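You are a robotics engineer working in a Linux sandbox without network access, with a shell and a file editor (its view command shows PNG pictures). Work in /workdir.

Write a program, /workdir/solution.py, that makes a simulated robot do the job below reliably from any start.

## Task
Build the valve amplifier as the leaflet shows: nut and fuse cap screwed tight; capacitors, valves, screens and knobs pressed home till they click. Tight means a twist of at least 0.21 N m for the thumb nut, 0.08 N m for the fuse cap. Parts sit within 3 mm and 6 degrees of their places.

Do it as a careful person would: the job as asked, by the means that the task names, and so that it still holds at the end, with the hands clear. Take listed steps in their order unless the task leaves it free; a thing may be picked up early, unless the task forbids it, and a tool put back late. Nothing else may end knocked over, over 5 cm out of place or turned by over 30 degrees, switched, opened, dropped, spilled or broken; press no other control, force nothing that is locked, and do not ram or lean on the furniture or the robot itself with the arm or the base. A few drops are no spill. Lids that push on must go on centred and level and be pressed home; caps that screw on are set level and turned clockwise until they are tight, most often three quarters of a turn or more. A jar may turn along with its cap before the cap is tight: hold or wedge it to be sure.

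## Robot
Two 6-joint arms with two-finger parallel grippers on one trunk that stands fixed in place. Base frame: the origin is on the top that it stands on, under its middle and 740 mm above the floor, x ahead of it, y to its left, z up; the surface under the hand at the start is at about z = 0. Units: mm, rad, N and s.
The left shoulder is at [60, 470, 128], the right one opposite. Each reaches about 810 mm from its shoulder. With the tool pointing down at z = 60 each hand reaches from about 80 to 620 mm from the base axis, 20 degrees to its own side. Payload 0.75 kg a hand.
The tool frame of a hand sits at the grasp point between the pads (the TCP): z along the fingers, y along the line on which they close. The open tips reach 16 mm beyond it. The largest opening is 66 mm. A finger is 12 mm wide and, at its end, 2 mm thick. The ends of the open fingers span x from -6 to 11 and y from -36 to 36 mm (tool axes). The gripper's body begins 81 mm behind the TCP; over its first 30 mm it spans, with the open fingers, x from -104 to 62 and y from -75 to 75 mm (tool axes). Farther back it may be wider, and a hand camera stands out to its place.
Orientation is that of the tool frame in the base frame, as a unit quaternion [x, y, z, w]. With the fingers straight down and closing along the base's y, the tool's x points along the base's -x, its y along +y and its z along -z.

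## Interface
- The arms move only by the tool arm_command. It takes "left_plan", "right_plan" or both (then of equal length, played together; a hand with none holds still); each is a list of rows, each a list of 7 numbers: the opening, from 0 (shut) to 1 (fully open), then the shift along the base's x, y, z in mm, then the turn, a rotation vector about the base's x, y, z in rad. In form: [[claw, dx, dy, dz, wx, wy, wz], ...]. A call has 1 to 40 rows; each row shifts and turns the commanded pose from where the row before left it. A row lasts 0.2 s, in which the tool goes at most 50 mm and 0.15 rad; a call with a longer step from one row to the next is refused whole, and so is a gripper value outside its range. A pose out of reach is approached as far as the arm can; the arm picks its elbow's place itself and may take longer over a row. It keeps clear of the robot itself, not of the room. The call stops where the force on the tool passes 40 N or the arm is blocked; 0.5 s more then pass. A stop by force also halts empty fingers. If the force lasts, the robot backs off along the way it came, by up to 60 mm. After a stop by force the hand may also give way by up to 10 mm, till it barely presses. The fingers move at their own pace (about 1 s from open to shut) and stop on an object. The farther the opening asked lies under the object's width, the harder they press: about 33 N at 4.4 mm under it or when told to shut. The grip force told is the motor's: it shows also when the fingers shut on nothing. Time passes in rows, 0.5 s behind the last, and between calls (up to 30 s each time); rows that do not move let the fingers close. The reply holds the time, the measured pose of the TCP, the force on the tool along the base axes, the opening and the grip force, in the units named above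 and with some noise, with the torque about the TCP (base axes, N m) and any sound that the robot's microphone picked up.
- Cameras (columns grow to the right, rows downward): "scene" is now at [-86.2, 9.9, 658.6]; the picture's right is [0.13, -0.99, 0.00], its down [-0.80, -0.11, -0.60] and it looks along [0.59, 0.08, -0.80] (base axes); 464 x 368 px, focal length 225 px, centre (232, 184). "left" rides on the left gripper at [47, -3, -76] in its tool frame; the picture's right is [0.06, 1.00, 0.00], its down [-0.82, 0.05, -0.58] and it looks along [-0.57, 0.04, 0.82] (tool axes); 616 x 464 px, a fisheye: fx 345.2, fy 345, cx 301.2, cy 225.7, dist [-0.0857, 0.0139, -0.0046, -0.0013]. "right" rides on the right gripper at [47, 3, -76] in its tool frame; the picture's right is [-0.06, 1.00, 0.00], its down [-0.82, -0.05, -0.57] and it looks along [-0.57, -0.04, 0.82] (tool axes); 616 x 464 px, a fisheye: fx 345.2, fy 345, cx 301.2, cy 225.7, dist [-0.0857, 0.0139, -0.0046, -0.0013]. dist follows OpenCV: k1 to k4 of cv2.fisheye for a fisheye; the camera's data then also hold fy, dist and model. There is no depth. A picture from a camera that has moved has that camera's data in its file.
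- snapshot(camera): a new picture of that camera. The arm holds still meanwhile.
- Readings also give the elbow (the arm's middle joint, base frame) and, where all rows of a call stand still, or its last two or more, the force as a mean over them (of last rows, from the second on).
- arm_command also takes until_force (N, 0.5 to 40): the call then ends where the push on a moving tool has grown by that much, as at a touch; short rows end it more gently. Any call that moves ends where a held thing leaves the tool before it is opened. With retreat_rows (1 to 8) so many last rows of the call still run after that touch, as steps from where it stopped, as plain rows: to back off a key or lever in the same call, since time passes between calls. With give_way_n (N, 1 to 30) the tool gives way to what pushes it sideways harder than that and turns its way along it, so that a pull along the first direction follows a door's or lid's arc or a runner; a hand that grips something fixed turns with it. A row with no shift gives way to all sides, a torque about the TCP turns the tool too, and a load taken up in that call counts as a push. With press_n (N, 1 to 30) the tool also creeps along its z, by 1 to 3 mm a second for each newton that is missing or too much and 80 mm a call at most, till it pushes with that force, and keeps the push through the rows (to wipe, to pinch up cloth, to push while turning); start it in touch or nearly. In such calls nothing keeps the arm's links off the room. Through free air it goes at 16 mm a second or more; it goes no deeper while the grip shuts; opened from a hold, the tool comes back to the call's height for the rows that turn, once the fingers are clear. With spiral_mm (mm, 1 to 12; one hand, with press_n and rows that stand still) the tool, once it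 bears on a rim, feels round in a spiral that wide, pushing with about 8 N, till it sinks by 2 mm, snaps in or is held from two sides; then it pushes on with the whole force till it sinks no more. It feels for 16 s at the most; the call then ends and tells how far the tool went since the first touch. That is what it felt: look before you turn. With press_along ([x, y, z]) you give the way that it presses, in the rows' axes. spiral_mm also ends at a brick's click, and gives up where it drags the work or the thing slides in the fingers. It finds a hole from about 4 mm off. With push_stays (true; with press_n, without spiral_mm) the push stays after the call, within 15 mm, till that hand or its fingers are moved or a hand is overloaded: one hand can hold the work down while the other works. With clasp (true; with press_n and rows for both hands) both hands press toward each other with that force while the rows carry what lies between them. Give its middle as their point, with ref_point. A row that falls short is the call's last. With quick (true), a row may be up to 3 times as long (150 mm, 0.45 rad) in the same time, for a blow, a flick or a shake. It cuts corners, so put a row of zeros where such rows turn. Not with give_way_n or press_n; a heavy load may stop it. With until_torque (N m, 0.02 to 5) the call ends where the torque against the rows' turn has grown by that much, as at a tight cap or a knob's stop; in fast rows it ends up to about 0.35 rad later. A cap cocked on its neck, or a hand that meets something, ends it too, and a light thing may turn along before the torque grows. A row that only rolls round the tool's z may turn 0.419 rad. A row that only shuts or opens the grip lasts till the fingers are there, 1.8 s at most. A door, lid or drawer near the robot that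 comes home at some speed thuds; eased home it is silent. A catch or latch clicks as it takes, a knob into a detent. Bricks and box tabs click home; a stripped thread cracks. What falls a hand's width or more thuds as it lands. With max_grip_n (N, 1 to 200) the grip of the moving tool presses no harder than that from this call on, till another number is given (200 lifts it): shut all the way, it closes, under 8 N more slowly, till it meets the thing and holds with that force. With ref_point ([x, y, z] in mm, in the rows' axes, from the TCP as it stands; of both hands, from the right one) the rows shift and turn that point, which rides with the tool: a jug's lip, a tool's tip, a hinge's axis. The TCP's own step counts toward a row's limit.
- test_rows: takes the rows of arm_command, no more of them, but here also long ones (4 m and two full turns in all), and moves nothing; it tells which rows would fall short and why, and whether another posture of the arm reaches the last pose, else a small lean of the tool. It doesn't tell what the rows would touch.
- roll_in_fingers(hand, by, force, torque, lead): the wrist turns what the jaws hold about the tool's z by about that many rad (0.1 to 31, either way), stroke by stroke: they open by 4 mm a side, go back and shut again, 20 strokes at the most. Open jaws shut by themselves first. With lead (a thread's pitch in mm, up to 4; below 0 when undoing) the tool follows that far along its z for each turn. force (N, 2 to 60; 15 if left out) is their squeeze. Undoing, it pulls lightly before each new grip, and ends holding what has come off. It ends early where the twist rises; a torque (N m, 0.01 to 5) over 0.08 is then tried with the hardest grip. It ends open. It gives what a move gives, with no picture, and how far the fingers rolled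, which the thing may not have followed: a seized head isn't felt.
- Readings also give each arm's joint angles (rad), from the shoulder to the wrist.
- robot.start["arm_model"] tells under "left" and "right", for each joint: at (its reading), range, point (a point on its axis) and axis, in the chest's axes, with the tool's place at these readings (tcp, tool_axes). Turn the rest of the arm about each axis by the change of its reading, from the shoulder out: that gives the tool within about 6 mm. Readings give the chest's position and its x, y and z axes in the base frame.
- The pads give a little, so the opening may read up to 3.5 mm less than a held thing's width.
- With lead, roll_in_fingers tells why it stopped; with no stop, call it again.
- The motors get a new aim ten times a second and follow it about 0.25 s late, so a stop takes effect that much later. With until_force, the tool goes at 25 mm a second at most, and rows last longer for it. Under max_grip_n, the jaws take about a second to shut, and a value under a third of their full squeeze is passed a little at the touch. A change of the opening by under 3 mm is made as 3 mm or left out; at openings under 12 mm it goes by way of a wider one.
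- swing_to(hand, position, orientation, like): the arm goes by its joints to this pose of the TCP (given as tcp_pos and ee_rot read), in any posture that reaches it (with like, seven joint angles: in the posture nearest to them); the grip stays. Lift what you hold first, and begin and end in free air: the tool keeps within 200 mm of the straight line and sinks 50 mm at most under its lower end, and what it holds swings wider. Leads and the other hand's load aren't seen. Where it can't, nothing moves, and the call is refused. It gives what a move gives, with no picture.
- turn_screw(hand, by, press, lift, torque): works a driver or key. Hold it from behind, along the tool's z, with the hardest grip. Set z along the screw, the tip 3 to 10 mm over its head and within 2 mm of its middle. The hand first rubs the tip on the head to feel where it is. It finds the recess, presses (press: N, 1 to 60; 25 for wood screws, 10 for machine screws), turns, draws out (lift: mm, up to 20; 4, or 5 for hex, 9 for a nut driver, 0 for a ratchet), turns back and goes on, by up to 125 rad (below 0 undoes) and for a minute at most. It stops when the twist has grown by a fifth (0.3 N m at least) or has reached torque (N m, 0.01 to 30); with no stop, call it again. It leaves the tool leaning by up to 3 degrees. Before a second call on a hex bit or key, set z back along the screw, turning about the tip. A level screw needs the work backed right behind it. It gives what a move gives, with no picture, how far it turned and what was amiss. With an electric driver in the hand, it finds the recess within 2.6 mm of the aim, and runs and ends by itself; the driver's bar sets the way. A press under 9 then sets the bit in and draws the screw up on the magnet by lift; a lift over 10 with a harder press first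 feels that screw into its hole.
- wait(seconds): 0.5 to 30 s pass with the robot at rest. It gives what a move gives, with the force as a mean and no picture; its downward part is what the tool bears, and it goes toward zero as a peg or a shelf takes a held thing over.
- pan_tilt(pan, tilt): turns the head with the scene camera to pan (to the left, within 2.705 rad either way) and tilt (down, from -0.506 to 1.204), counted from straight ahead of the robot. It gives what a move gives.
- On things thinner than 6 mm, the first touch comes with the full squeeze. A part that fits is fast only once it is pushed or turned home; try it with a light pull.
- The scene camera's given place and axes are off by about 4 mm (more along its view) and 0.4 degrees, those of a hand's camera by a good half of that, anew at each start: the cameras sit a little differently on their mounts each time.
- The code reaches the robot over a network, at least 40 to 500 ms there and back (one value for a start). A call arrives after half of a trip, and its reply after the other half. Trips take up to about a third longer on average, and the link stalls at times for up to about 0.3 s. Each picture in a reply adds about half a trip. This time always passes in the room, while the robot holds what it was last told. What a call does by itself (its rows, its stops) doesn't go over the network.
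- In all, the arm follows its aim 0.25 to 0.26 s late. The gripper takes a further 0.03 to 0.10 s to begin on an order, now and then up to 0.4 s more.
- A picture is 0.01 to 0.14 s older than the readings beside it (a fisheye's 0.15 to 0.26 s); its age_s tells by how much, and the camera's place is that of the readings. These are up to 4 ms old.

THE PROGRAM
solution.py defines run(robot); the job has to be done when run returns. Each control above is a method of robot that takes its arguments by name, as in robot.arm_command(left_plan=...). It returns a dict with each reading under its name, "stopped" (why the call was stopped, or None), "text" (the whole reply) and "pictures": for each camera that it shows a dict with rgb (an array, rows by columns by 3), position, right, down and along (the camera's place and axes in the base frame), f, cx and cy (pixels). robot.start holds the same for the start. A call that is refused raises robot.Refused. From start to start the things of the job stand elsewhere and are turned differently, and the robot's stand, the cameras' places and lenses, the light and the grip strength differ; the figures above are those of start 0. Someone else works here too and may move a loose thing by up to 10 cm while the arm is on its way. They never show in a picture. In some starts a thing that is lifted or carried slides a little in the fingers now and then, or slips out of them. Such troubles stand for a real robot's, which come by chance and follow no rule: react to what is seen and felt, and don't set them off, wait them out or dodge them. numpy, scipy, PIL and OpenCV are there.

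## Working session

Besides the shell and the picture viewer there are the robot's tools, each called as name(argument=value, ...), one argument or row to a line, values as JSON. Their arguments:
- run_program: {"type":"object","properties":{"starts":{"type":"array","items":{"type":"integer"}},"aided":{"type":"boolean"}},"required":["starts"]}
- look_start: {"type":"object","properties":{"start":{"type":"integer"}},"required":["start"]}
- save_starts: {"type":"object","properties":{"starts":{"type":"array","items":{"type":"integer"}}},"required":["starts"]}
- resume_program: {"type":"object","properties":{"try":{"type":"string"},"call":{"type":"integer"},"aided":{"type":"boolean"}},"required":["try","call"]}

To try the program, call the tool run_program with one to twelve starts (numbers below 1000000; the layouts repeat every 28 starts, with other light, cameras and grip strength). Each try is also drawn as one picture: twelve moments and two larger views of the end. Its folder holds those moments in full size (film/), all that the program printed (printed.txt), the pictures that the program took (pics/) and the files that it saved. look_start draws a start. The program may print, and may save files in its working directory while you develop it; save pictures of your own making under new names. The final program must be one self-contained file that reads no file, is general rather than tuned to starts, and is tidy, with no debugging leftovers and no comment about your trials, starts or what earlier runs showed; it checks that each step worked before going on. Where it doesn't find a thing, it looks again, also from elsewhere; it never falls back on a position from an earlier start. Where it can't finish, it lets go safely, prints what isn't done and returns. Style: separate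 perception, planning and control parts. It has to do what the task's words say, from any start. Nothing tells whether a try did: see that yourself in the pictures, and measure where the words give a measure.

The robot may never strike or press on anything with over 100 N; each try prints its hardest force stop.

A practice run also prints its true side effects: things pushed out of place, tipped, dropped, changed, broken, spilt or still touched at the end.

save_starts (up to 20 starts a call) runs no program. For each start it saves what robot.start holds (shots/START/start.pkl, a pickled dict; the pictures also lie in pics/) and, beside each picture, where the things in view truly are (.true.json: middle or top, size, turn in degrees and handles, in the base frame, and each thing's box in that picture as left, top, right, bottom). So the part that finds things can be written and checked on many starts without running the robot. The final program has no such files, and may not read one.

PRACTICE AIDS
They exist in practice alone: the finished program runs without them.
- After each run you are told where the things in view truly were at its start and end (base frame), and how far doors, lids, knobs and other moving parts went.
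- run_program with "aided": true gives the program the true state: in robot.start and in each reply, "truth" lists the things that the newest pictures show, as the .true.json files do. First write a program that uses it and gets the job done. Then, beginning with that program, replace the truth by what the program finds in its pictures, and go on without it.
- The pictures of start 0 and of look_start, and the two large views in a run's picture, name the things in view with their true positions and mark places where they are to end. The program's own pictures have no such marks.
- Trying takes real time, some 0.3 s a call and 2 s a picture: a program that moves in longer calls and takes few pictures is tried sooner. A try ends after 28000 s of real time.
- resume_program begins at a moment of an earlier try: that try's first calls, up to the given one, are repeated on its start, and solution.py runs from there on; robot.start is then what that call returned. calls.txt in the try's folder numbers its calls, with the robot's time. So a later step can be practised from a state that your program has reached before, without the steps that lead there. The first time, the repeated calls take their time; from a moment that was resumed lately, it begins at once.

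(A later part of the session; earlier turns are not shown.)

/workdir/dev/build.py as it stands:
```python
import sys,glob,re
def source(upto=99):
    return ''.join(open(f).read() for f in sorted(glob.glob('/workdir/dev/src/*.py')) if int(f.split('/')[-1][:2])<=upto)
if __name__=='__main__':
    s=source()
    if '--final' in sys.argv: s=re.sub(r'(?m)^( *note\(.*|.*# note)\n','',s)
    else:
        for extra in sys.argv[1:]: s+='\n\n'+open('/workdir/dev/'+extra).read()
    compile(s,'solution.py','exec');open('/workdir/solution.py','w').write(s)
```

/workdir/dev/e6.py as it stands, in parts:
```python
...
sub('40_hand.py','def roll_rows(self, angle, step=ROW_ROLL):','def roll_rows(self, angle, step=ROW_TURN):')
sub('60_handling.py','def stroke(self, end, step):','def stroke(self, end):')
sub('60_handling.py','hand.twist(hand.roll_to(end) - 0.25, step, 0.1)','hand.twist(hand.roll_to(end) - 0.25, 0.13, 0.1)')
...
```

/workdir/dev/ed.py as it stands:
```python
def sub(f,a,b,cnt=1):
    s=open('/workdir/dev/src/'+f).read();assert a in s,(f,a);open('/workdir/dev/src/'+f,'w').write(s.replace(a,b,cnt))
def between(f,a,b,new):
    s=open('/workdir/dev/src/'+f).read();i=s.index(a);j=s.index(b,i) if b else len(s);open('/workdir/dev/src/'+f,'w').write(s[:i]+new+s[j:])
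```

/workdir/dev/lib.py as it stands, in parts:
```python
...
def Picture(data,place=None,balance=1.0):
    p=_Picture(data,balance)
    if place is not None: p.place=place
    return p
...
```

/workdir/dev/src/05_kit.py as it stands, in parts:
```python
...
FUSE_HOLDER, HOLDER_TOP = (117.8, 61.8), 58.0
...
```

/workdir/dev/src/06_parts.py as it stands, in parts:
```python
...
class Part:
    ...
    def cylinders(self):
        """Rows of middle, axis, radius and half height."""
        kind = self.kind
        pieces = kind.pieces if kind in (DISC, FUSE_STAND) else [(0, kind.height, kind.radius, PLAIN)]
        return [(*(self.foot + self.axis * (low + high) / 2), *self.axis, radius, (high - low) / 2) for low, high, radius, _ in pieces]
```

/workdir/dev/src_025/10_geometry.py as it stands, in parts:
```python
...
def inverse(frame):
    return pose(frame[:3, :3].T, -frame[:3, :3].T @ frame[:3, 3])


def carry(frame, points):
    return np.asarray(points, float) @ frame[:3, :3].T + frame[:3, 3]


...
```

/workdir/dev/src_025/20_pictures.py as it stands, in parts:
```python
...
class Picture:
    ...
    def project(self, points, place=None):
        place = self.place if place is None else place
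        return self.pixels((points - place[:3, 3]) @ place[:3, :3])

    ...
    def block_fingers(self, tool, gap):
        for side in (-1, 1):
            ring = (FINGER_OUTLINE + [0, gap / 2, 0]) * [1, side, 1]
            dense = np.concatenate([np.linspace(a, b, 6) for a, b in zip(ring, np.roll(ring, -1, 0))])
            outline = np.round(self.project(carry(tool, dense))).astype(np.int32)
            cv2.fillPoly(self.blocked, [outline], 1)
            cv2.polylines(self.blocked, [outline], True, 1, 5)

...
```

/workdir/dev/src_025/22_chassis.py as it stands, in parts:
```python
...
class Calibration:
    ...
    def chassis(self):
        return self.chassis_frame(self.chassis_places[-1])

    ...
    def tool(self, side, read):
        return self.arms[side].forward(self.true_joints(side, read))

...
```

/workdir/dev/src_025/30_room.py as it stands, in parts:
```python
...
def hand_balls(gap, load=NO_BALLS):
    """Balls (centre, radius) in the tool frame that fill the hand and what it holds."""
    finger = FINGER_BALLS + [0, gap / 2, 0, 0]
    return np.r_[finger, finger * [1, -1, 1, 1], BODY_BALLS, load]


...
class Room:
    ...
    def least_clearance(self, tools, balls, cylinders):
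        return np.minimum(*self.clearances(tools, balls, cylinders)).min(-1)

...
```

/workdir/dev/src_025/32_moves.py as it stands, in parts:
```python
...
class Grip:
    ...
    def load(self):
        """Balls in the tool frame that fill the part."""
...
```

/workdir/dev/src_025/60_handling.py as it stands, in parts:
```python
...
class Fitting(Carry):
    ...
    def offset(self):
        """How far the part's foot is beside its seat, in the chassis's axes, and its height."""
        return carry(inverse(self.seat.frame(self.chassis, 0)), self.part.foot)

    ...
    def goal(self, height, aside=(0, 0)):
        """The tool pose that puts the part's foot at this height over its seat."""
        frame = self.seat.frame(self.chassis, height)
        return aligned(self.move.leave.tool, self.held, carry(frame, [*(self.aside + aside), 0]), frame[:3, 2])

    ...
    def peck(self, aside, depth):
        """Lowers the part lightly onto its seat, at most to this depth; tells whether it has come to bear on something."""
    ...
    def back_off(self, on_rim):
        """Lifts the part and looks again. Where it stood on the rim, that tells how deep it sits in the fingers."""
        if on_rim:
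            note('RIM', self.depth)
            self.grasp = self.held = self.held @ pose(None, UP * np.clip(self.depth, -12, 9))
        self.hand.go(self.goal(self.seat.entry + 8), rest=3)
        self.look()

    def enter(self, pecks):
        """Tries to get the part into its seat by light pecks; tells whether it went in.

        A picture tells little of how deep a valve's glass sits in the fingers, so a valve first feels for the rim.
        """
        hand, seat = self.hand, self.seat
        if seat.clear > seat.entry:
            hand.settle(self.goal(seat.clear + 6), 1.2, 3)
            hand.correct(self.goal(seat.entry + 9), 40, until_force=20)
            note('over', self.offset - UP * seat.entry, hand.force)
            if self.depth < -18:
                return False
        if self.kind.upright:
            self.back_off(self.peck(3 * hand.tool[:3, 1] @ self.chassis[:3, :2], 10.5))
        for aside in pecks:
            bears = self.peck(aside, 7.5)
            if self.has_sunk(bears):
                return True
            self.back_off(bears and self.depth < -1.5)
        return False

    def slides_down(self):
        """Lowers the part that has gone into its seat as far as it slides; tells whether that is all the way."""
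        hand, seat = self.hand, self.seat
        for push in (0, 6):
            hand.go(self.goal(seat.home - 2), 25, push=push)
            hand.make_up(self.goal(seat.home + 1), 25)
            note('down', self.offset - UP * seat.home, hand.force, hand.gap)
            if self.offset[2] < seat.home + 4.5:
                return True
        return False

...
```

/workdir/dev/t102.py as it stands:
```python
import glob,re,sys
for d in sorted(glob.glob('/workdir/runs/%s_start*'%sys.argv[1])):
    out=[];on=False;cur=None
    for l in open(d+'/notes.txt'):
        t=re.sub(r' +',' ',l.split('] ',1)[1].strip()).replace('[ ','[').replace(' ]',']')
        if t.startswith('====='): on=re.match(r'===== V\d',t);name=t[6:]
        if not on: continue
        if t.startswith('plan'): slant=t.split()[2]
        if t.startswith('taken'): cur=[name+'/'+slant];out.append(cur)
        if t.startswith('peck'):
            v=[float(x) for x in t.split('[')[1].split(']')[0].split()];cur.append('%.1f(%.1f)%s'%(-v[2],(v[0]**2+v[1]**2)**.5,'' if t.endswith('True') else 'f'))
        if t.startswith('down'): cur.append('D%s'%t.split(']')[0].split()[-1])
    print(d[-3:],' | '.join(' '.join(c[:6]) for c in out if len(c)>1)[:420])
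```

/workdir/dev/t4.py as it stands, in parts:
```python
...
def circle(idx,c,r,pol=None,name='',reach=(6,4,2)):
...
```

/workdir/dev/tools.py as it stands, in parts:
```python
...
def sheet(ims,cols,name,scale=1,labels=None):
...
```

```bash
cd /workdir/dev; cat > t109.py <<'EOF'
import glob,re,sys,collections,numpy as np
S=collections.defaultdict(list)
for d in sorted(glob.glob('/workdir/runs/02[3-9]_start*')):
    top=False
    for l in open(d+'/notes.txt'):
        t=re.sub(r' +',' ',l.split('] ',1)[1].strip()).replace('[ ','[').replace(' ]',']')
        if t.startswith('====='): name=re.sub(r'V[234]','Vg',re.sub(r'V[56]','Vb',re.sub(r'C\d','C',t[6:])));top=False
        if t.startswith('ON TOP'): top=True
        if t.startswith('down') and not top:
            v=[float(x) for x in t.split('[')[1].split(']')[0].split()];S[name].append((np.hypot(*v[:2]),v[2],d[-3:],l[:5]))
for k,v in S.items():
    a=np.array([x[0] for x in v]);print(k,len(v),np.round(np.percentile(a,[50,90,99]),1),[(round(x[0],1),x[1],x[2],x[3]) for x in sorted(v)[::-1][:4]])
EOF
python3 t109.py
```

```text
transformer 24 [0.7 1.1 1.3] [(np.float64(1.4), 0.2, '341', '[72 2'), (np.float64(1.2), 0.5, '391', '[73 1'), (np.float64(1.1), 0.6, '335', '[71 1'), (np.float64(1.1), 1.0, '333', '[68 1')]
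clamp disc 24 [0.7 1.2 1.4] [(np.float64(1.5), 1.2, '391', '[104 '), (np.float64(1.3), -0.5, '373', '[92 2'), (np.float64(1.3), 1.5, '384', '[87 2'), (np.float64(1.1), 1.0, '364', '[88 2')]
fuse 26 [0.8 6.5 8.3] [(np.float64(8.6), 4.3, '376', '[240 '), (np.float64(7.2), 5.8, '376', '[239 '), (np.float64(6.7), 11.1, '345', '[258 '), (np.float64(6.2), 11.7, '345', '[257 ')]
C 46 [0.7 1.1 1.6] [(np.float64(1.6), 1.7, '373', '[369 '), (np.float64(1.5), 1.0, '380', '[386 '), (np.float64(1.3), 1.1, '373', '[406 '), (np.float64(1.2), 1.7, '341', '[436 ')]
Vg 68 [0.7 1.3 3.2] [(np.float64(3.6), -1.1, '346', '[459 '), (np.float64(3.0), 1.1, '389', '[529 '), (np.float64(2.9), 1.9, '367', '[559 '), (np.float64(2.5), 3.0, '391', '[617 ')]
screen Vg 97 [0.8 1.9 2.8] [(np.float64(3.2), 0.7, '389', '[876 '), (np.float64(2.8), 0.8, '333', '[609 '), (np.float64(2.6), 1.9, '323', '[667 '), (np.float64(2.4), 1.1, '373', '[785 ')]
V1 23 [1.1 2.3 3.2] [(np.float64(3.3), 1.9, '376', '[779 '), (np.float64(2.8), 1.4, '367', '[830 '), (np.float64(2.4), -1.0, '327', '[866 '), (np.float64(2.2), 2.3, '364', '[876 ')]
Vb 47 [0.8 1.6 4.6] [(np.float64(4.6), 4.6, '391', '[1430'), (np.float64(4.6), 4.5, '391', '[1431'), (np.float64(1.8), -0.3, '324', '[935 '), (np.float64(1.7), 2.9, '333', '[752 ')]
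GAIN 21 [0.5 1.  1.3] [(np.float64(1.4), -1.7, '364', '[1044'), (np.float64(1.0), -1.2, '380', '[905 '), (np.float64(1.0), -1.4, '374', '[1240'), (np.float64(0.8), 2.8, '341', '[882 ')]
TONE 21 [0.3 0.7 0.8] [(np.float64(0.8), -0.7, '386', '[1349'), (np.float64(0.8), -1.3, '380', '[928 '), (np.float64(0.7), -0.2, '364', '[1069'), (np.float64(0.7), -0.6, '367', '[965 ')]
LEVEL 21 [0.4 0.8 1. ] [(np.float64(1.1), 0.2, '367', '[991 '), (np.float64(0.9), 0.2, '331', '[870 '), (np.float64(0.8), 0.7, '333', '[866 '), (np.float64(0.7), -0.3, '330', '[1125')]
```

```bash
cd /workdir/dev; cat > t110.py <<'EOF'
from lib import *
import glob
ims=[];lab=[];out=[]
for d in sorted(glob.glob('/workdir/runs/02[45]_start*')):
    run=d.split('/')[-1];D=load(run);L=D['log']
    for e in L:
        if e['tag']=='after fuse':
            P=Picture(e['data'],e['place'],e['balance']);tool=e['place']@inverse(e['mount']);P.block_fingers(tool,e['gap'])
            ch=e['chassis'];c=P.project(carry(ch,[*FUSE_HOLDER,62])).astype(int);x0,y0=c-[30,35];S=4
            im=cv2.resize(np.uint8(255*(e['data']['rgb'][max(y0,0):y0+70,x0:x0+60]/255.)**.7),(60*S,70*S),interpolation=cv2.INTER_CUBIC)
            for h in (58,72):
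                p=(P.project(carry(ch,[*FUSE_HOLDER,h]))-[x0,y0]+.5)*S;cv2.circle(im,tuple(map(int,p)),2,(255,0,0),-1)
            ims.append(im);lab.append(run[-3:]);out.append(dict(run=run,data=dict(e['data'],rgb=e['data']['rgb']),place=e['place'],balance=e['balance'],tool=tool,gap=e['gap'],chassis=ch))
pickle.dump(out,open('fuse_after.pkl','wb'))
sheet(ims,8,'v',labels=lab)
EOF
OMP_NUM_THREADS=1 python3 t110.py
```

```text
(no output)
```

View /workdir/v/v.png

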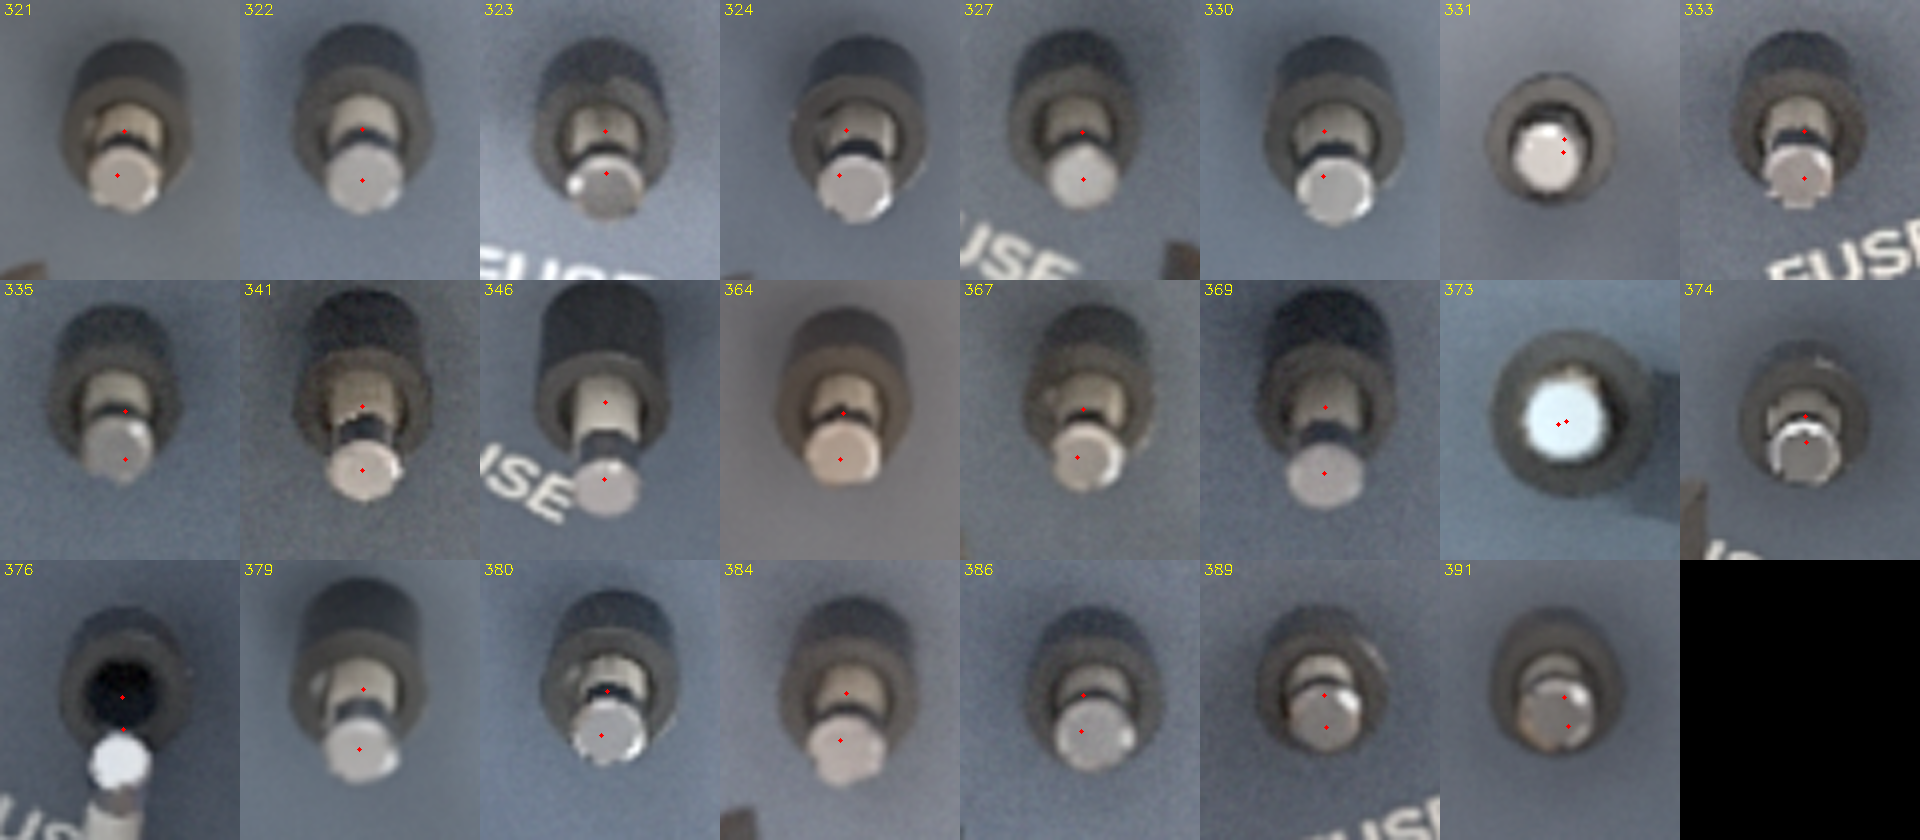

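```bash
cd /workdir/dev; python3 t102.py 025 | cut -c1-400
```

```text
364 V2/0 1.3(3.8) 7.3(0.3)f D1. | V3/0 -1.7(3.6) 1.1(0.5) 1.5(0.8) 7.0(0.4) D1.9 | V4/0 -0.5(3.5) 6.4(0.8)f D1.2 | V1/0 0.0(3.7) 6.0(1.6) D2.3 | V5/0 -0.5(3.9) 6.6(0.6)f D1. | V6/0 8.4(0.6) 0.4(0.1) 0.5(0.4) -7.0(4.5) 6.8(0.3)
367 V2/0 0.2(2.8) 7.6(0.5)f D1.3 | V3/0 8.0(0.5) -0.1(0.4) 3.2(0.4) -4.6(0.8) 0.4(0.8) | V4/0 0.0(3.5) 7.5(0.6)f D1.9 | V1/0 -0.8(3.5) 7.5(2.7)f D1.4 | V5/0 0.7(3.7) 7.3(0.2)f D1.7 | V6/0 1.1(4.7) 6.4(0.5)f D1.8
369 V2/0 0.5(2.3) 0.8(1.6) 1.4(1.0) 0.7(1.5) 7.4(0.5)f | V3/0 8.0(0.8) -6.1(1.7) 6.2(1.1) D2.6 | V4/0 5.9(0.6) 0.4(0.4) 0.0(0.3) 0.5(2.2) -0.0(0.4) | V4/-10 -1.6(4.4) 7.6(0.8)f D1.2 | V1/0 -0.2(2.9) 7.3(0.3)f D1.5 | V5/0 6.7(0.8) 0.4(1.0) -0.0(0.8) 0.1(0.7) -0.1(1.9) | V5/-10 -4.2(3.5) 7.1(0.4)f D1.8 | V6/0 -0.5(3.0) 7.2(0.1)f D1.6
373 V2/0 0.2(5.2) 8.1(0.3)f D0.8 | V3/0 0.7(3.5) 6.9(0.1)f D0.9 | V4/0 9.0(1.0) 0.2(0.1) 0.3(0.4) 0.6(0.6) 0.3(0.1) | V1/0 -0.2(4.1) 6.3(0.5)f D1.6 | V5/0 0.8(4.0) 0.5(3.3) 7.0(0.4)f D0.6 | V6/0 1.0(3.0) -0.6(3.3) 6.1(0.9)f D1.8
374 V2/0 -0.1(2.5) 7.2(0.2)f D1.6 | V3/0 -2.4(3.5) 7.7(0.5)f D1.1 | V1/0 6.5(1.7) 7.7(0.5)f D1.3 | V5/0 0.3(3.6) 6.0(0.4)f D1.2 | V6/0 0.5(4.3) 7.0(1.1)f D1.9
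376 V2/0 -2.4(5.5) 7.3(0.5)f D1.4 | V3/0 -0.2(3.9) 7.7(0.8)f D0.9 | V4/0 -0.7(3.8) 6.9(0.7)f D0.8 | V1/0 2.2(1.1) -6.0(7.2) -0.0(4.1) 5.0(0.9) 5.0(0.1) | V5/0 0.1(3.4) 7.5(0.4)f D1.2 | V6/0 -2.2(5.7) 7.3(0.6)f D1.6
379 V2/0 -0.9(2.8) 7.5(0.4)f D1. | V3/0 6.1(1.0) -0.1(0.6) 0.1(0.7) 2.7(1.9) 0.1(0.7) | V4/0 -0.6(4.5) 6.1(0.5)f D2. | V1/0 -0.1(3.8) 6.6(1.5)f D1.5 | V5/0 -3.7(3.8) 6.8(1.1)f D1.5 | V6/0 -2.7(2.7) 0.6(0.4) 7.0(0.3) D2.2
380 V2/0 -1.2(6.1) 7.6(0.1)f D1.3 | V3/0 6.4(0.6) 0.1(0.6) -6.1(0.5) -0.9(2.0) 0.0(0.8) | V4/0 9.0(1.2) 0.7(0.3) 0.7(0.2) -6.9(3.9) 6.5(0.5)f | V1/0 -0.2(3.3) 6.7(0.9) D1.9 | V5/0 1.9(4.0) 7.8(0.4)f D1. | V6/0 2.4(4.0) 7.5(1.3)f D1.3
384 V2/0 -0.2(3.5) 6.2(0.4)f D1.3 | V3/0 -0.9(3.8) 7.0(0.6)f D1.4 | V4/0 -0.2(3.6) 7.6(0.4) D1.2 | V1/0 -0.5(3.0) 6.9(0.5)f D1.1 | V5/0 1.2(5.6) 7.4(0.5)f D1.1 | V6/0 1.7(4.1) 6.1(0.7)f D2.3
386 V2/0 0.3(4.5) 7.2(0.5)f D1.3 | V3/0 -1.5(3.6) 6.6(0.6)f D0.6 | V4/0 7.9(2.1) -6.0(3.0) 8.0(0.8) D1.4 | V1/0 6.0(0.9) 0.3(0.8) -0.2(0.5) 0.5(2.4) 0.4(0.4) | V5/0 -1.5(3.7) 6.8(0.6)f D1.6 | V6/0 6.1(0.9) -0.1(0.7) 0.4(1.0) -0.0(0.2) 1.1(3.0) | V6/-10 -1.8(4.4) 7.3(0.6)f D1.5
389 V2/0 7.0(0.6) 0.6(0.4) 0.6(0.8) 0.1(0.6) 0.8(0.7) | V3/0 -1.1(4.4) 7.6(0.8)f D1.1 | V4/0 -1.3(4.9) 1.8(1.6) 7.3(0.6)f D1.3 | V1/0 0.6(2.7) 7.4(1.0)f D0.9 | V5/0 6.3(0.2) 0.6(2.1) 1.0(2.0) -0.2(6.3) 1.7(4.4) | V5/10 -1.2(3.5) 7.2(0.6)f D1.6 | V6/0 -1.2(5.8) 7.5(1.2)f D0.9
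391 V2/0 7.5(0.6) 0.8(2.2) 0.4(1.1) 1.1(0.8) 0.9(1.0) | V3/0 -0.4(4.1) 8.0(0.9)f D0.7 | V4/0 -1.7(3.2) 6.2(0.4)f D1. | V1/0 -1.0(5.3) 7.6(0.8)f D1. | V5/0 7.2(2.1) 0.3(1.4) -0.0(1.7) 0.3(1.4) 0.0(1.9) | V5/10 7.3(1.2) -0.1(1.6) -0.1(1.6) -0.1(1.4) 0.1(1.0) | V5/-10 7.4(2.5) 0.1(2.5) 0.2(2.6) 0.1(2.6) 0.6(2.2) | V5/20 3.7(1.4) -0.2(1.3) 0.5(1.3) 0.4(1.5) 0.6(1.7) | V5/-20 2.1(3.0) 2.9(0.5) 0.4(2.2)
```

```bash
cd /workdir/dev; cat > e2.py <<'EOF'
from ed import *
between('60_handling.py',"    def enter(self, pecks):","        hand, seat = self.hand, self.seat\n        if seat.clear","""    def feel_rim(self):
        \"\"\"Stands the part on the rim beside its seat, on the side that leaves the fingers more room.\"\"\"
        asides = np.outer([6, -6], self.hand.tool[:3, 1] @ self.chassis[:3, :2])
        tools = np.array([self.goal(self.seat.entry, aside) for aside in asides])
        free = self.room.least_clearance(tools, hand_balls(self.hand.gap), self.room.cylinders())
        bears = self.peck(asides[free.argmax()], 10.5)
        self.back_off(bears and np.hypot(*self.offset[:2]) > 4)

    def enter(self, pecks):
        \"\"\"Tries to get the part into its seat by light pecks; tells whether it went in.

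        A picture tells little of how deep a valve's glass sits in the fingers, so a valve first feels for the rim.
        \"\"\"
""")
sub('60_handling.py',"            self.back_off(self.peck(3 * hand.tool[:3, 1] @ self.chassis[:3, :2], 10.5))\n","            self.feel_rim()\n")
sub('60_handling.py',"""            if self.offset[2] < seat.home + 4.5:
                return True
""","""            if np.hypot(*self.offset[:2]) > 5:
                break
            if self.offset[2] < seat.home + 4.5:
                return True
""")
EOF
python3 e2.py; OMP_NUM_THREADS=1 python3 t104.py
```

```text
025_start374 [660.35 314.31  10.  ] leaflet [510.58  49.7 ] [ 1.   -0.09]
   left -142 r-30 e-0.01 b13 f49.8 t-2.0
   left -128 r-30 e0.17 b29 f50.6 t-2.3 | r-23 e0.10 b26 f49.5 t-0.8 | r-15 e0.06 b14 f42.8 t0.8 | r-8 e0.05 b2 f36.8 t2.5
   left -116 r-23 e0.33 b11 f50.0 t-1.2 | r-15 e0.34 b14 f46.6 t0.3 | r-8 e0.34 b3 f39.8 t2.1
   left 116 r22 e-0.06 b28 f49.8 t-2.0
   left 128 r22 e0.09 b24 f47.7 t-2.0 | r15 e-0.07 b13 f41.3 t-0.4
025_start379 [ 594.43 -162.83   14.5 ] leaflet [529.3   74.19] [1.   0.04]
   right -142 r15 e-0.03 b21 f-4.1 t1.7 | r22 e-0.10 b20 f-0.1 t-0.3
   right -128 r15 e0.02 b27 f-3.8 t1.7
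   right -116 r15 e0.30 b14 f-3.7 t1.9 | r22 e0.20 b18 f3.0 t-0.2 | r30 e0.13 b25 f9.8 t-2.0
   right -105 r15 e0.29 b-1 f-2.5 t2.3 | r22 e0.33 b5 f4.6 t0.3 | r30 e0.35 b16 f11.9 t-1.6
   right -90 r30 e0.12 b9 f13.8 t-0.7 | r38 e0.15 b24 f16.4 t-2.4
   right 90 r-30 e-0.05 b10 f13.5 t-0.7
   right 105 r-15 e0.18 b7 f-3.0 t1.6 | r-23 e0.06 b11 f3.9 t-0.4
   right 116 r-15 e0.28 b20 f-3.0 t0.6 | r-22 e0.14 b23 f3.0 t-1.4
   right 128 r-15 e0.01 b28 f-3.5 t-0.1
```

```bash
cd /workdir/dev; cat src/24_table.py; cat src/26_parts.py
```

```text
# =====================================================================================================
# Perception: the leaflet and the wall
# =====================================================================================================

def find_leaflet(picture, chassis):
    """The frame of the leaflet's lower edge (x towards its back), which stands behind the chassis."""
    width, height = LEAFLET_SIZE
    across, up = np.linspace(-width / 2, width / 2, 30), np.linspace(0, height, 20)
    border = np.array([(y, h, 0, s) for y in across for h, s in ((0, -1), (height, 1))]
                      + [(s * width / 2, h, s, 0) for h in up for s in (-1, 1)])
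    flat = np.r_[border[:, :2] - 5 * border[:, 2:], border[:, :2] + 7 * border[:, 2:]]
    points = np.c_[flat[:, 1] * math.sin(LEAFLET_LEAN), flat[:, 0], flat[:, 1] * math.cos(LEAFLET_LEAN)]
    white = np.log(cv2.dilate(picture.smooth.min(-1), np.ones((2, 2))))

    def score(guesses):
        turned = points @ Rotation.from_rotvec(-guesses[:, 2:] * UP).as_matrix()
        sides = sample(white, picture.project(turned + np.c_[guesses[:, :2], np.zeros(len(guesses))][:, None]))
        return np.clip(sides[:, :len(border)] - sides[:, len(border):], -0.3, 0.3).sum(1)

    middle = np.array([530.0, chassis[1, 3], 0.0])
    guesses = middle + np.random.default_rng(0).uniform(-1, 1, (8000, 3)) * [130, 220, 0.2]
    (x, y, yaw), _ = climb(score, guesses, np.array([8, 12, 0.03]))
    return pose(rotation(UP * yaw), [x, y, 0])


def find_wall(picture, leaflet):
    """How far ahead the wall is at which the table ends behind the leaflet."""
    ahead, aside = np.arange(170, 310, 3.0), np.arange(-560, 560, 6.0)
    points = leaflet[:3, 3] + np.stack(np.meshgrid(ahead, aside[np.abs(aside) > LEAFLET_SIZE[0] / 2], [0], indexing="ij"), -1)[:, :, 0]
    tint = sample(blueness(picture), picture.project(points))
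    return points[2:-2][np.clip(tint[4:] - tint[:-4], -0.1, 0.3).sum(1).argmax(), 0, 0]


# =====================================================================================================
# Perception: the parts
# =====================================================================================================

def tones(picture):
    """Each pixel's warmth, greenness and lightness, counted from those of the wood around it."""
    r, g, b = np.moveaxis(np.log(picture.smooth), -1, 0)
    values = np.dstack([r - b, g - (r + b) / 2, g])
    small = values[::8, ::8]
    wood = (np.abs(small[..., 0] - 0.7) < 0.35) & (np.abs(small[..., 1] - 0.06) < 0.15) & (small[..., 2] > 3.7)
    wood &= picture.blocked[::8, ::8] == 0
    usual = np.median(small[wood], 0) if wood.sum() > 25 else np.array([0.65, 0.05, 4.8])
    wood &= np.abs(small[..., 0] - usual[0] + 0.3 * np.maximum(small[..., 2] - usual[2], 0)) < 0.17
    sums = cv2.GaussianBlur(np.dstack([(small - usual) * wood[..., None], wood]).astype(np.float32), (0, 0), 4)
    local = (usual + sums[..., :3] / (sums[..., 3:] + 0.03)).astype(np.float32)
    return values - cv2.resize(local, values.shape[1::-1])


@lru_cache(maxsize=1)
def looks_of(picture):
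    """For each look, an image that runs from -1 (unlike it) to 1 (like it); 0 where the view is blocked."""
    warm, green, light = np.moveaxis(tones(picture), -1, 0)
    bright = np.clip(light, 0, 1)
    looks = np.zeros((GLASS + 1,) + warm.shape, np.float32)

    def define(look, *margins):
        looks[look] = np.clip(np.min(margins, 0), -1, 1) * (picture.blocked == 0)

    define(WARM, (warm + light + 0.72) * 2.5)
    define(WOOD, (0.17 - np.abs(warm)) * 10, (0.08 - np.abs(green)) * 20, (light + 0.8) * 4)
    define(BLUE, (-0.255 - green - 0.15 * warm + 0.5 * np.clip(-0.9 - warm, 0, 0.3)) * 9, (-0.4 - warm) * 4)
    define(GREEN, (green - 0.15) * 7, (-0.05 - warm) * 4)
    define(RED, (-0.17 - green) * 7, (warm + 0.3) * 4)
    define(GREENISH, (green - 0.03) * 9)
    define(REDDISH, (-0.04 - green) * 9)
    define(ORANGE, (warm - 0.25 + 0.6 * bright) * 3.5, (0.17 - green) * 12, (green + 0.15) * 10)
    define(YELLOW, (green + 0.08 * np.clip(warm, 0, 1) - 0.13 + 0.1 * bright) * 9, (warm + 0.8 * bright + 0.05) * 4)
    define(GREY, (-0.23 - warm) * 5, (light + 1.5 * np.minimum(warm + 0.55, 0) + 0.33) * 4, (0.08 - green) * 12, (green + 0.17) * 15)
    define(BRASS, (light - 0.25) * 4, (-0.1 - warm) * 5, np.minimum((green + 0.08) * 15, 0.6))
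    define(BAND, np.maximum((green - 0.035) * 14, -0.2), np.maximum((warm + 0.35) * 4, -0.2))
    define(LIT, (light + 0.6) * 2.5)
    define(SHADE, (-0.35 - light) * 2.5)
    define(SMOKY, (-0.2 - warm) * 6, (warm + 0.74) * 8, (0.1 - green) * 12, (green + 0.19) * 15, 1.1 - 2.5 * np.clip(light, 0, 0.6))
    define(DARK, (-0.66 - light - 0.8 * warm) * 3, (warm - light + 0.27) * 4, (0.1 - green) * 10, (green + 0.17) * 15)
    define(SILVER, (-0.3 - warm) * 5, (warm + 1.0) * 6, (0.1 - green) * 12, (green + 0.2) * 15)
    define(SMOKY, np.maximum(looks[SMOKY], looks[DARK]))
    define(BRASS, np.maximum(looks[BRASS], looks[YELLOW]))
    define(MIRROR, -np.maximum(np.maximum(looks[BLUE], 0.5 * looks[DARK]), 0))
    return looks


def cast(kind, feet, axes, eye, rays, grown=0.0):
    """For each pose (foot, axis) of a part and each ray, the look that the ray meets; -1 where it passes by."""
    offsets, axes, rays = (np.asarray(v, np.float32) for v in (eye - feet, axes, rays))
    start, climb_rate = (offsets * axes).sum(1)[:, None], axes @ rays.T
    climb_rate[np.abs(climb_rate) < 1e-5] = 1e-5
    a = np.maximum(1 - climb_rate ** 2, 1e-6)
    b = offsets @ rays.T - climb_rate * start
    spare = b * b - a * ((offsets ** 2).sum(1)[:, None] - start ** 2)
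    nearest, met = np.full(a.shape, np.inf, np.float32), np.full(a.shape, -1, np.int8)
    for low, high, radius, look in kind.guise(axes[0, 2] > 0.7)[1]:
        root = np.sqrt(np.maximum(spare + a * (radius + grown) ** 2, 0))
        ends = (low - grown - start) / climb_rate, (high + grown - start) / climb_rate
        wall, face = (-b - root) / a, np.minimum(*ends)
        enter = np.maximum(wall, face)
        hit = (enter < np.minimum((root - b) / a, np.maximum(*ends))) & (enter < nearest)
        if look == GLASS:
            met[hit & (met < 0)] = GLASS
            continue
        if look == METAL:
            outward = offsets[:, 2:] + enter * rays[:, 2] - (start + enter * climb_rate) * axes[:, 2:]
            upward = rays[:, 2] + 2 * np.where(wall > face, root * outward / radius ** 2, -climb_rate * axes[:, 2:])
            look = np.where(upward > 0.05, GREY, MIRROR)
        nearest, met = np.where(hit, enter, nearest), np.where(hit, look, met).astype(np.int8)
    return met


class Patch:
    """The rays of a picture through a ball, with the looks that they show."""

    def __init__(self, picture, middle, radius, count):
        self.eye = picture.eye
        across, up = square_to(unit(middle - self.eye))
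        index = np.arange(count) + 0.5
        distance = np.linalg.norm(middle - self.eye)
        reach = radius * distance / math.sqrt(max(distance ** 2 - radius ** 2, 0.3 * distance ** 2)) * np.sqrt(index / count)
        points = middle + (reach * np.cos(2.39996 * index))[:, None] * across + (reach * np.sin(2.39996 * index))[:, None] * up
        self.rays = unit(points - self.eye)
        pixels = picture.project(points)
        self.free = sample(picture.blocked, pixels, 1) == 0
        self.looks = np.array([sample(image, pixels) for image in looks_of(picture)] + [np.zeros(count)])

    def scores(self, kind, feet, axes):
        met = cast(kind, feet, axes, self.eye, self.rays)
        return (self.looks[met, np.arange(len(self.rays))] * np.where(met == BAND, 3, 1)).sum(1)

    def judge(self, kind, foot, axis):
        """How well a part at this pose fits (1 at best), and how much of it is in view."""
        met, grown = (cast(kind, foot[None], axis[None], self.eye, self.rays, size)[0] for size in (0, 1.5))
        around = (cast(kind, foot[None], axis[None], self.eye, self.rays, 6)[0] >= 0) & (grown < 0) & self.free
        values = self.looks[met, np.arange(len(met))]
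        groups = [values[(met == look) & self.free] for look in range(BLUE, MIRROR)]
        weights = np.sqrt([len(group) for group in groups])
        if not weights.any() or not around.any():
            return 0.0, 0.0
        inside = sum(weight * group.mean() for weight, group in zip(weights, groups) if weight) / weights.sum()
        spill = (self.looks[kind.guise(axis[2] > 0.7)[0], around] > 0).mean()
        return float(inside + values[met >= MIRROR].sum() / (met >= 0).sum() - 1.5 * spill), float(self.free[met >= 0].mean())


def resting(kind, state, guesses, level=0.0):
    """Feet and axes for rows of (x, y, heading) of a part's middle."""
    if state == LYING:
        axes = np.c_[np.cos(guesses[:, 2]), np.sin(guesses[:, 2]), np.zeros(len(guesses))]
    else:
        axes = np.tile(UP if state == STANDING else -UP, (len(guesses), 1))
    height = level + (kind.radius if state == LYING else kind.height / 2)
    return np.c_[guesses[:, :2], np.full(len(guesses), height)] - axes * kind.height / 2, axes


def fit_resting(picture, kind, state, middle, heading_guess, doubt, level=0.0, rays=500):
    """Fits a part that rests on a level, near a guess of its middle and of its heading (None: any)."""
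    size = math.hypot(kind.radius, kind.height / 2)
    turn = 0.0 if state != LYING else doubt / 40
    headings = np.linspace(0, 2 * math.pi, 400) if heading_guess is None else heading_guess + math.pi * np.arange(120)
    guesses = np.random.default_rng(0).normal(size=(len(headings), 3)) * [doubt, doubt, turn] / 2
    guesses += np.c_[np.tile(middle[:2], (len(headings), 1)), headings]
    middle = np.r_[middle[:2], level + (kind.radius if state == LYING else kind.height / 2)]
    for count, spread in ((400, doubt / 3), (rays, doubt / 16 + 0.4)):
        patch = Patch(picture, middle, size + 3 * spread + 6, count)
        best, value = climb(lambda g: patch.scores(kind, *resting(kind, state, g, level)), guesses,
                            np.array([spread, spread, spread / 25]), 3, 60)
        guesses, middle[:2] = best[None], best[:2]
    feet, axes = resting(kind, state, np.array([best, best + [0, 0, math.pi]]), level)
    lead = np.subtract(*patch.scores(kind, feet, axes))
    index = int(lead < 0)
    part = Part(kind, feet[index], axes[index], *patch.judge(kind, feet[index], axes[index]), abs(lead) / max(value, 1))
    if kind is FUSE_STAND:
        part.fit = min(part.fit, rim_contrast(picture, part))
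    return part


def rim_contrast(picture, stand):
    """How clearly the wooden stand's top is lighter than what lies around it."""
    ring = np.array([heading(angle) for angle in np.arange(24) * math.pi / 12])
    inner, outer = (stand.foot + UP * STAND_TOP + (stand.kind.radius + step) * ring for step in (-2, 2))
    contrast = np.log(sample(picture.smooth, picture.project(inner), 1) / sample(picture.smooth, picture.project(outer), 1))
    free = picture.sees(inner) & picture.sees(outer)
    return float(np.clip(10 * contrast[free, 0], -1, 1).mean()) if free.sum() > 8 else 0.0


def way_round_by_ends(picture, tube):
    """Evidence that a lying capacitor or screen points as its axis says: its metal top mirrors the wood."""
    for sign in (1, -1):
        end = tube.middle + sign * tube.axis * tube.kind.height / 2
        facing = sign * tube.axis @ unit(picture.eye - end)
        points = end + np.array([y * np.cross(UP, tube.axis) + z * UP for y in (-9, -7, 7, 9) for z in (-3, 0, 3)])
        if facing > 0.25:
            seen = sample(looks_of(picture)[WARM], picture.project(points)).mean()
            return sign * seen * min(4 * (facing - 0.25), 1) * min(250 / np.linalg.norm(picture.eye - end), 1)
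    return 0.0


def seeds(picture, look, room):
    """Pixels in the middle of patches of a look that lie on the wood, with each patch's half width in mm."""
    looks = looks_of(picture)
    image = cv2.GaussianBlur(np.maximum(looks[look], 0), (0, 0), 1.5)
    depth = cv2.distanceTransform((image > 0.2).astype(np.uint8), cv2.DIST_L2, 3) + image
    rows, columns = np.nonzero((depth >= cv2.dilate(depth, np.ones((21, 21)))) & (image > 0.3))
    order = np.argsort(-depth[rows, columns])
    pixels = np.c_[columns, rows][order].astype(float)
    spots = picture.on_level(pixels, 15.0)
    distance = np.linalg.norm(spots - picture.eye, axis=1)
    ring = spots[:, None] + 50 * np.array([heading(a) for a in np.arange(16) * math.pi / 8])
    wood = sample(looks[WOOD], picture.project(ring)) * (room.from_furniture(ring) > 10)
    good = (wood.sum(1) > 0.5) & (distance < 450) & room.in_work_area(spots) & ~room.hidden(picture.eye, spots)
    return zip(pixels[good], (depth[rows, columns][order] * distance / picture.focal[0])[good])


def find_loose(picture, room, kinds, any_state=False):
    """Every part of these kinds that the picture seems to show on the table."""
    finds = []
    guises = [(kind, state, *kind.guise(state == STANDING)) for kind in kinds
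              for state in ((STANDING, LYING) + (UPSIDE_DOWN,) * (kind not in EITHER_WAY_UP) if any_state else (kind.usually,))]
    for look in sorted({key for _, _, key, _ in guises}, key=lambda look: (look == GREY, look)):
        for pixel, half_width in seeds(picture, look, room):
            ray = picture.rays(pixel)[None]
            if any(f.fit > 0.4 and cast(f.kind, f.foot[None], f.axis[None], picture.eye, ray, 2)[0, 0] >= 0 for f in finds):
                continue
            for kind, state, _, pieces in (guise for guise in guises if guise[2] == look):
                size = max(radius for *_, radius, shown in pieces if shown in (look, METAL, DARK, BRASS))
                if not 0.3 * size < half_width < 1.35 * size + 2 + (state != LYING) * size * kind.height / 150:
                    continue
                start = picture.on_level(pixel, kind.radius if state == LYING else 0.85 * kind.height)
                find = fit_resting(picture, kind, state, start, None if state == LYING else 0.0,
                                   8 + kind.height / 3 if state == LYING else 4 + size / 2)
                if find.fit > 0.15 and find.view > 0.6 and room.from_furniture(find.core * [1, 1, 0] + UP * 15).min() > kind.radius - 3:
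                    finds.append(find)
    return finds


def overlap(a, b):
    """How deep two parts would lie in each other."""
    apart = np.linalg.norm((a.core[:, None] - b.core)[..., :2], axis=-1).min()
    return a.kind.radius + b.kind.radius - apart


def refit(picture, part, doubt, rays=500):
    """A part fitted anew in a picture, as round as it was, with what the picture tells for that way round."""
    seen = fit_resting(picture, part.kind, part.state, part.middle, part.heading, doubt, part.level, rays)
    seen = seen if seen.axis @ part.axis >= 0 else seen.reversed()
    if seen.state == LYING:
        seen.way_round = way_round_by_ends(picture, seen) * (seen.fit > 0.2) if seen.kind in TUBES else 5 * seen.way_round * max(seen.fit, 0)
    return seen


def seen_close(picture, part):
    """A part fitted anew in a close picture, and turned end for end if that fits better."""
    seen = refit(picture, part, 8, 2000)
    if part.state == LYING:
        seen.way_round = 2 * seen.way_round + min(part.way_round, 1)
        return seen if seen.way_round >= 0 else seen.reversed()
    if part.kind.usually == LYING:
        return max(seen, refit(picture, part.reversed(), 8, 2000), key=lambda fit: fit.fit)
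    return seen


def averaged(find, fits, eyes):
    """One pose from a find's fits in several pictures; it fits the worse the less they agree."""
    weights = np.array([(f.view * 250 / max(np.linalg.norm(f.middle - eye), 200)) ** 3 for f, eye in zip(fits, eyes)])
    support = np.array([f.fit for f in fits]) * weights
    if not (support > 0).any():
        return Part(find.kind, find.foot, find.axis)
    trust = np.maximum(support, 0) ** 2
    axis, middle = unit(trust @ [f.axis for f in fits]), trust @ [f.middle for f in fits] / trust.sum()
    scatter = np.array([np.linalg.norm(f.middle - middle) + 20 * np.linalg.norm(np.cross(f.axis, axis)) for f in fits])
    fit = np.minimum(support, support / (1 + (scatter / 8) ** 4)).sum() / (weights.sum() + 0.3)
    way_round = [f.way_round for f in fits] @ (np.ones(len(fits)) if find.kind in TUBES else weights)
    part = Part(find.kind, middle - axis * find.kind.height / 2, axis, fit, 1.0, way_round)
    return part if way_round >= 0 else part.reversed()


def take_stock(pictures, room, wanted, known=(), any_state=False):
    """The best finds in the pictures for the wanted numbers of each kind, apart from the known parts."""
    candidates = []
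    for find in sorted((f for p in pictures for f in find_loose(p, room, wanted, any_state)), key=lambda f: -f.fit):
        if not any(c.kind is find.kind and c.state == find.state and np.linalg.norm(c.middle - find.middle) < 10 for c in candidates):
            candidates.append(find)
    fits, eyes = {find: [] for find in candidates}, {find: [] for find in candidates}
    for picture in pictures:
        for find in candidates:
            middle = find.middle[None]
            if np.linalg.norm(middle - picture.eye) < 480 and picture.sees(middle)[0] and not room.hidden(picture.eye, middle)[0]:
                fits[find].append(refit(picture, find, 6))
                eyes[find].append(picture.eye)
    chosen = []
    for find in sorted((averaged(c, fits[c], eyes[c]) for c in candidates), key=lambda f: -f.fit):
        lacking = sum(c.kind is find.kind for c in chosen) < wanted[find.kind]
        if lacking and find.fit > 0.15 and all(overlap(find, other) < 8 for other in (*chosen, *known)):
            chosen.append(find)
    return chosen


def bare_cells(picture, cells):
    """Which cells of the table the picture shows as bare wood."""
    rays = cells - picture.eye
    distance = np.linalg.norm(rays, axis=-1)
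    wood = sample(cv2.blur(looks_of(picture)[WOOD], (3, 3)), picture.project(cells))
    return (wood > 0.1) & (distance < 650) & (rays[..., 2] < -0.35 * distance)
```

```bash
cd /workdir/dev; cat t106.py; cat t107.py; OMP_NUM_THREADS=1 timeout 500 python3 t107.py | tail -40
```

```text
from lib import *
rows=pickle.load(open('postures.pkl','rb'));A={s:Kinematics(s) for s in SIDES}
np.set_printoptions(precision=0,suppress=True,linewidth=190)
seen=set()
for r in rows:
    if r[5]=='ok': continue
    T,p,a=A[r[2]].chain(r[3]);key=(r[0],r[2],tuple((T[:3,3]/25).round()))
    if key in seen: continue
    seen.add(key)
    c=ball_centres(T,BODY_BALLS);best=[]
    for x,y,rad,top in Room.ROBOT_POSTS:
        dd=corner_distance(np.hypot(c[:,0]-x,c[:,1]-y)-rad,c[:,2]-top)-BODY_BALLS[:,3];best.append((dd.min(),dd.argmin(),(x,y,rad,top)))
    b=min(best);fore=p[2]+np.linspace(0,1,30)[:,None]*(p[4]-p[2]);df=np.hypot(fore[:,0]+8,fore[:,1])
    print(r[0],r[1],r[2],'tcp',T[:3,3],'wrist',p[4],'elbow',p[2],'hand %.0f ball %d'%b[:2],b[2],c[b[1]],'forearm-axis %.0f at'%df.min(),fore[df.argmin()])
from lib import *
rows=pickle.load(open('postures.pkl','rb'));A={s:Kinematics(s) for s in SIDES}
np.set_printoptions(precision=0,suppress=True,linewidth=190)
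seen=set();out=[]
for r in rows:
    T,p,a=A[r[2]].chain(r[3]);sh=A[r[2]].shoulder
    if np.hypot(*(T[:2,3]-sh[:2]))>230: continue
    key=(r[0],r[2],r[5],tuple((T[:3,3]/30).round()))
    if key in seen: continue
    seen.add(key);B=hand_balls(r[4]);c=ball_centres(T,B)
    dd=corner_distance(np.hypot(c[:,0]-sh[0],c[:,1]-sh[1])-98,c[:,2]-215)-B[:,3];i=dd.argmin()
    db=dd[28:].min();rel=(c[i]-sh*[1,1,0])*[1,A[r[2]].sign,1]
    out.append((db,r[5],r[0][2:],r[1],r[2][0],'fing %.0f'%dd[:28].min(),'ball',28+dd[28:].argmin()-28,(c[28+dd[28:].argmin()]-sh*[1,1,0])*[1,A[r[2]].sign,1],'az %.0f'%np.degrees(-r[3][0]),'q',np.degrees(r[3][1:])))
out.sort(key=lambda x:x[0])
for o in out:
    if o[0]<24 or o[1]!='ok': print('%.0f'%o[0],*o[1:])
print(len(out),np.histogram([o[0] for o in out if o[1]=='ok'],[-30,0,10,20,30,40,50,60])[0])
10 ok 5_start101 289 r fing 8 ball 9 [  13. -105.  243.] az -36 q [-41. 146.  44.  82. -86.]
10 ok 5_start364 670 l fing 19 ball 0 [124. -30. 132.] az -0 q [   4.  144.   31.   80. -139.]
12 ok 5_start386 83 l fing 8 ball 9 [  63. -112.  194.] az -76 q [-28. 142.   5.  76.  33.]
12 body 5_start386 73 l fing 7 ball 9 [  65. -111.  133.] az -76 q [-19. 150.   6.  60.  31.]
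13 ok 5_start384 950 l fing 22 ball 10 [111. -57. 121.] az -14 q [-17. 151.   4.  57.  21.]
14 ok 5_start384 949 l fing 23 ball 10 [111. -56. 138.] az -14 q [-20. 149.   3.  61.  22.]
14 ok 5_start386 71 l fing 10 ball 9 [  66. -113.  151.] az -76 q [-23. 148.   5.  65.  31.]
15 ok 9_start310 54 l fing 17 ball 10 [   1. -126.  147.] az -76 q [-29. 150.   2.  57.  30.]
15 ok 5_start116 498 l fing 20 ball 5 [111. -72. 156.] az -35 q [-10. 142. -27.  84. -24.]
16 ok 4_start333 239 l fing 55 ball 13 [140.   2. 195.] az -19 q [-20. 142.  -1.  61. 142.]
16 ok 5_start101 744 l fing 26 ball 4 [ -32. -129.  175.] az -120 q [ -6. 141. -33.  87. 132.]
16 ok 5_start376 790 l fing 35 ball 5 [ 87. 101. 132.] az 66 q [  -9.  146.   37.   68. -125.]
16 ok 5_start376 791 l fing 35 ball 5 [ 87. 101. 102.] az 65 q [  -2.  148.   39.   62. -130.]
17 ok 5_start364 690 l fing 28 ball 0 [126. -44. 194.] az -11 q [ -13.  138.   19.   85. -123.]
17 ok 9_start309 739 l fing 41 ball 0 [120. -60. 109.] az -46 q [-10. 151. -40.  53. -65.]
17 ok 5_start389 297 l fing 60 ball 13 [141.   1. 193.] az -19 q [-20. 142.  -1.  60. 142.]
17 ok 5_start389 285 l fing 60 ball 13 [141.  -0. 199.] az -20 q [-21. 141.  -1.  61. 143.]
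18 ok 9_start310 56 l fing 20 ball 10 [   1. -129.  117.] az -76 q [-23. 153.   3.  49.  29.]
18 body 5_start364 689 l fing 29 ball 0 [128. -43. 168.] az -12 q [  -8.  140.   19.   78. -125.]
19 ok 9_start310 76 l fing 32 ball 10 [  69. -110.  123.] az -47 q [-16. 149.   7.  56.  12.]
20 ok 4_start324 230 l fing 48 ball 10 [   7. -130.  124.] az -86 q [-14. 147.  -2.  58.   8.]
20 ok 9_start309 738 l fing 43 ball 0 [123. -60. 136.] az -46 q [-15. 148. -37.  59. -72.]
20 ok 5_start380 230 l fing 46 ball 10 [  14. -130.  124.] az -89 q [-14. 148.  -5.  58.  -2.]
21 ok 5_start115 101 l fing 52 ball 10 [ 91. -96. 190.] az -50 q [-29. 142.  -1.  68.  -6.]
21 ok 5_start116 482 l fing 28 ball 5 [116. -75. 161.] az -36 q [ -9. 140. -27.  84. -27.]
21 ok 4_start0 597 l fing 13 ball 9 [110. -29. 252.] az -28 q [-34. 135. -37.  94. 133.]
22 ok 4_start327 1004 l fing 53 ball 10 [130. -25. 112.] az -10 q [-19. 151.   8.  48. -17.]
22 ok 5_start380 229 l fing 47 ball 10 [  16. -132.  145.] az -89 q [-18. 145.  -5.  64.  -3.]
22 ok 9_start310 74 l fing 33 ball 10 [  65. -116.  150.] az -48 q [-22. 147.   7.  62.  15.]
22 ok 9_start310 63 l fing 24 ball 10 [   1. -133.  182.] az -76 q [-32. 145.   3.  65.  30.]
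22 ok 4_start324 228 l fing 50 ball 10 [   9. -133.  154.] az -86 q [-18. 144.  -3.  67.   9.]
23 ok 9_start309 737 l fing 47 ball 0 [120. -71. 141.] az -49 q [-16. 147. -36.  60. -71.]
23 ok 5_start105 80 l fing 58 ball 10 [  78. -109.  115.] az -51 q [-20. 151.   4.  47.  -1.]
23 ok 5_start364 733 l fing 30 ball 5 [  38. -135.  107.] az -78 q [  1. 143. -26.  69. -32.]
24 ok 5_start369 1108 l fing 38 ball 5 [122. -70. 109.] az -47 q [  3. 145. -37.  66. -45.]
31 body 4_start327 231 l fing 30 ball 10 [113. -87. 186.] az -24 q [-10. 138.  17.  86.  -3.]
34 body 5_start364 668 l fing 32 ball 5 [146. -38. 177.] az -10 q [ -4. 136.  15.  84. -99.]
34 body 4_start327 239 l fing 22 ball 10 [  99. -106.  137.] az -28 q [ -2. 143.  17.  75.  11.]
34 body 4_start327 236 l fing 23 ball 10 [  98. -107.  153.] az -29 q [ -6. 142.  17.  78.  12.]
897 [14 13 20 48 74 41 56]
```

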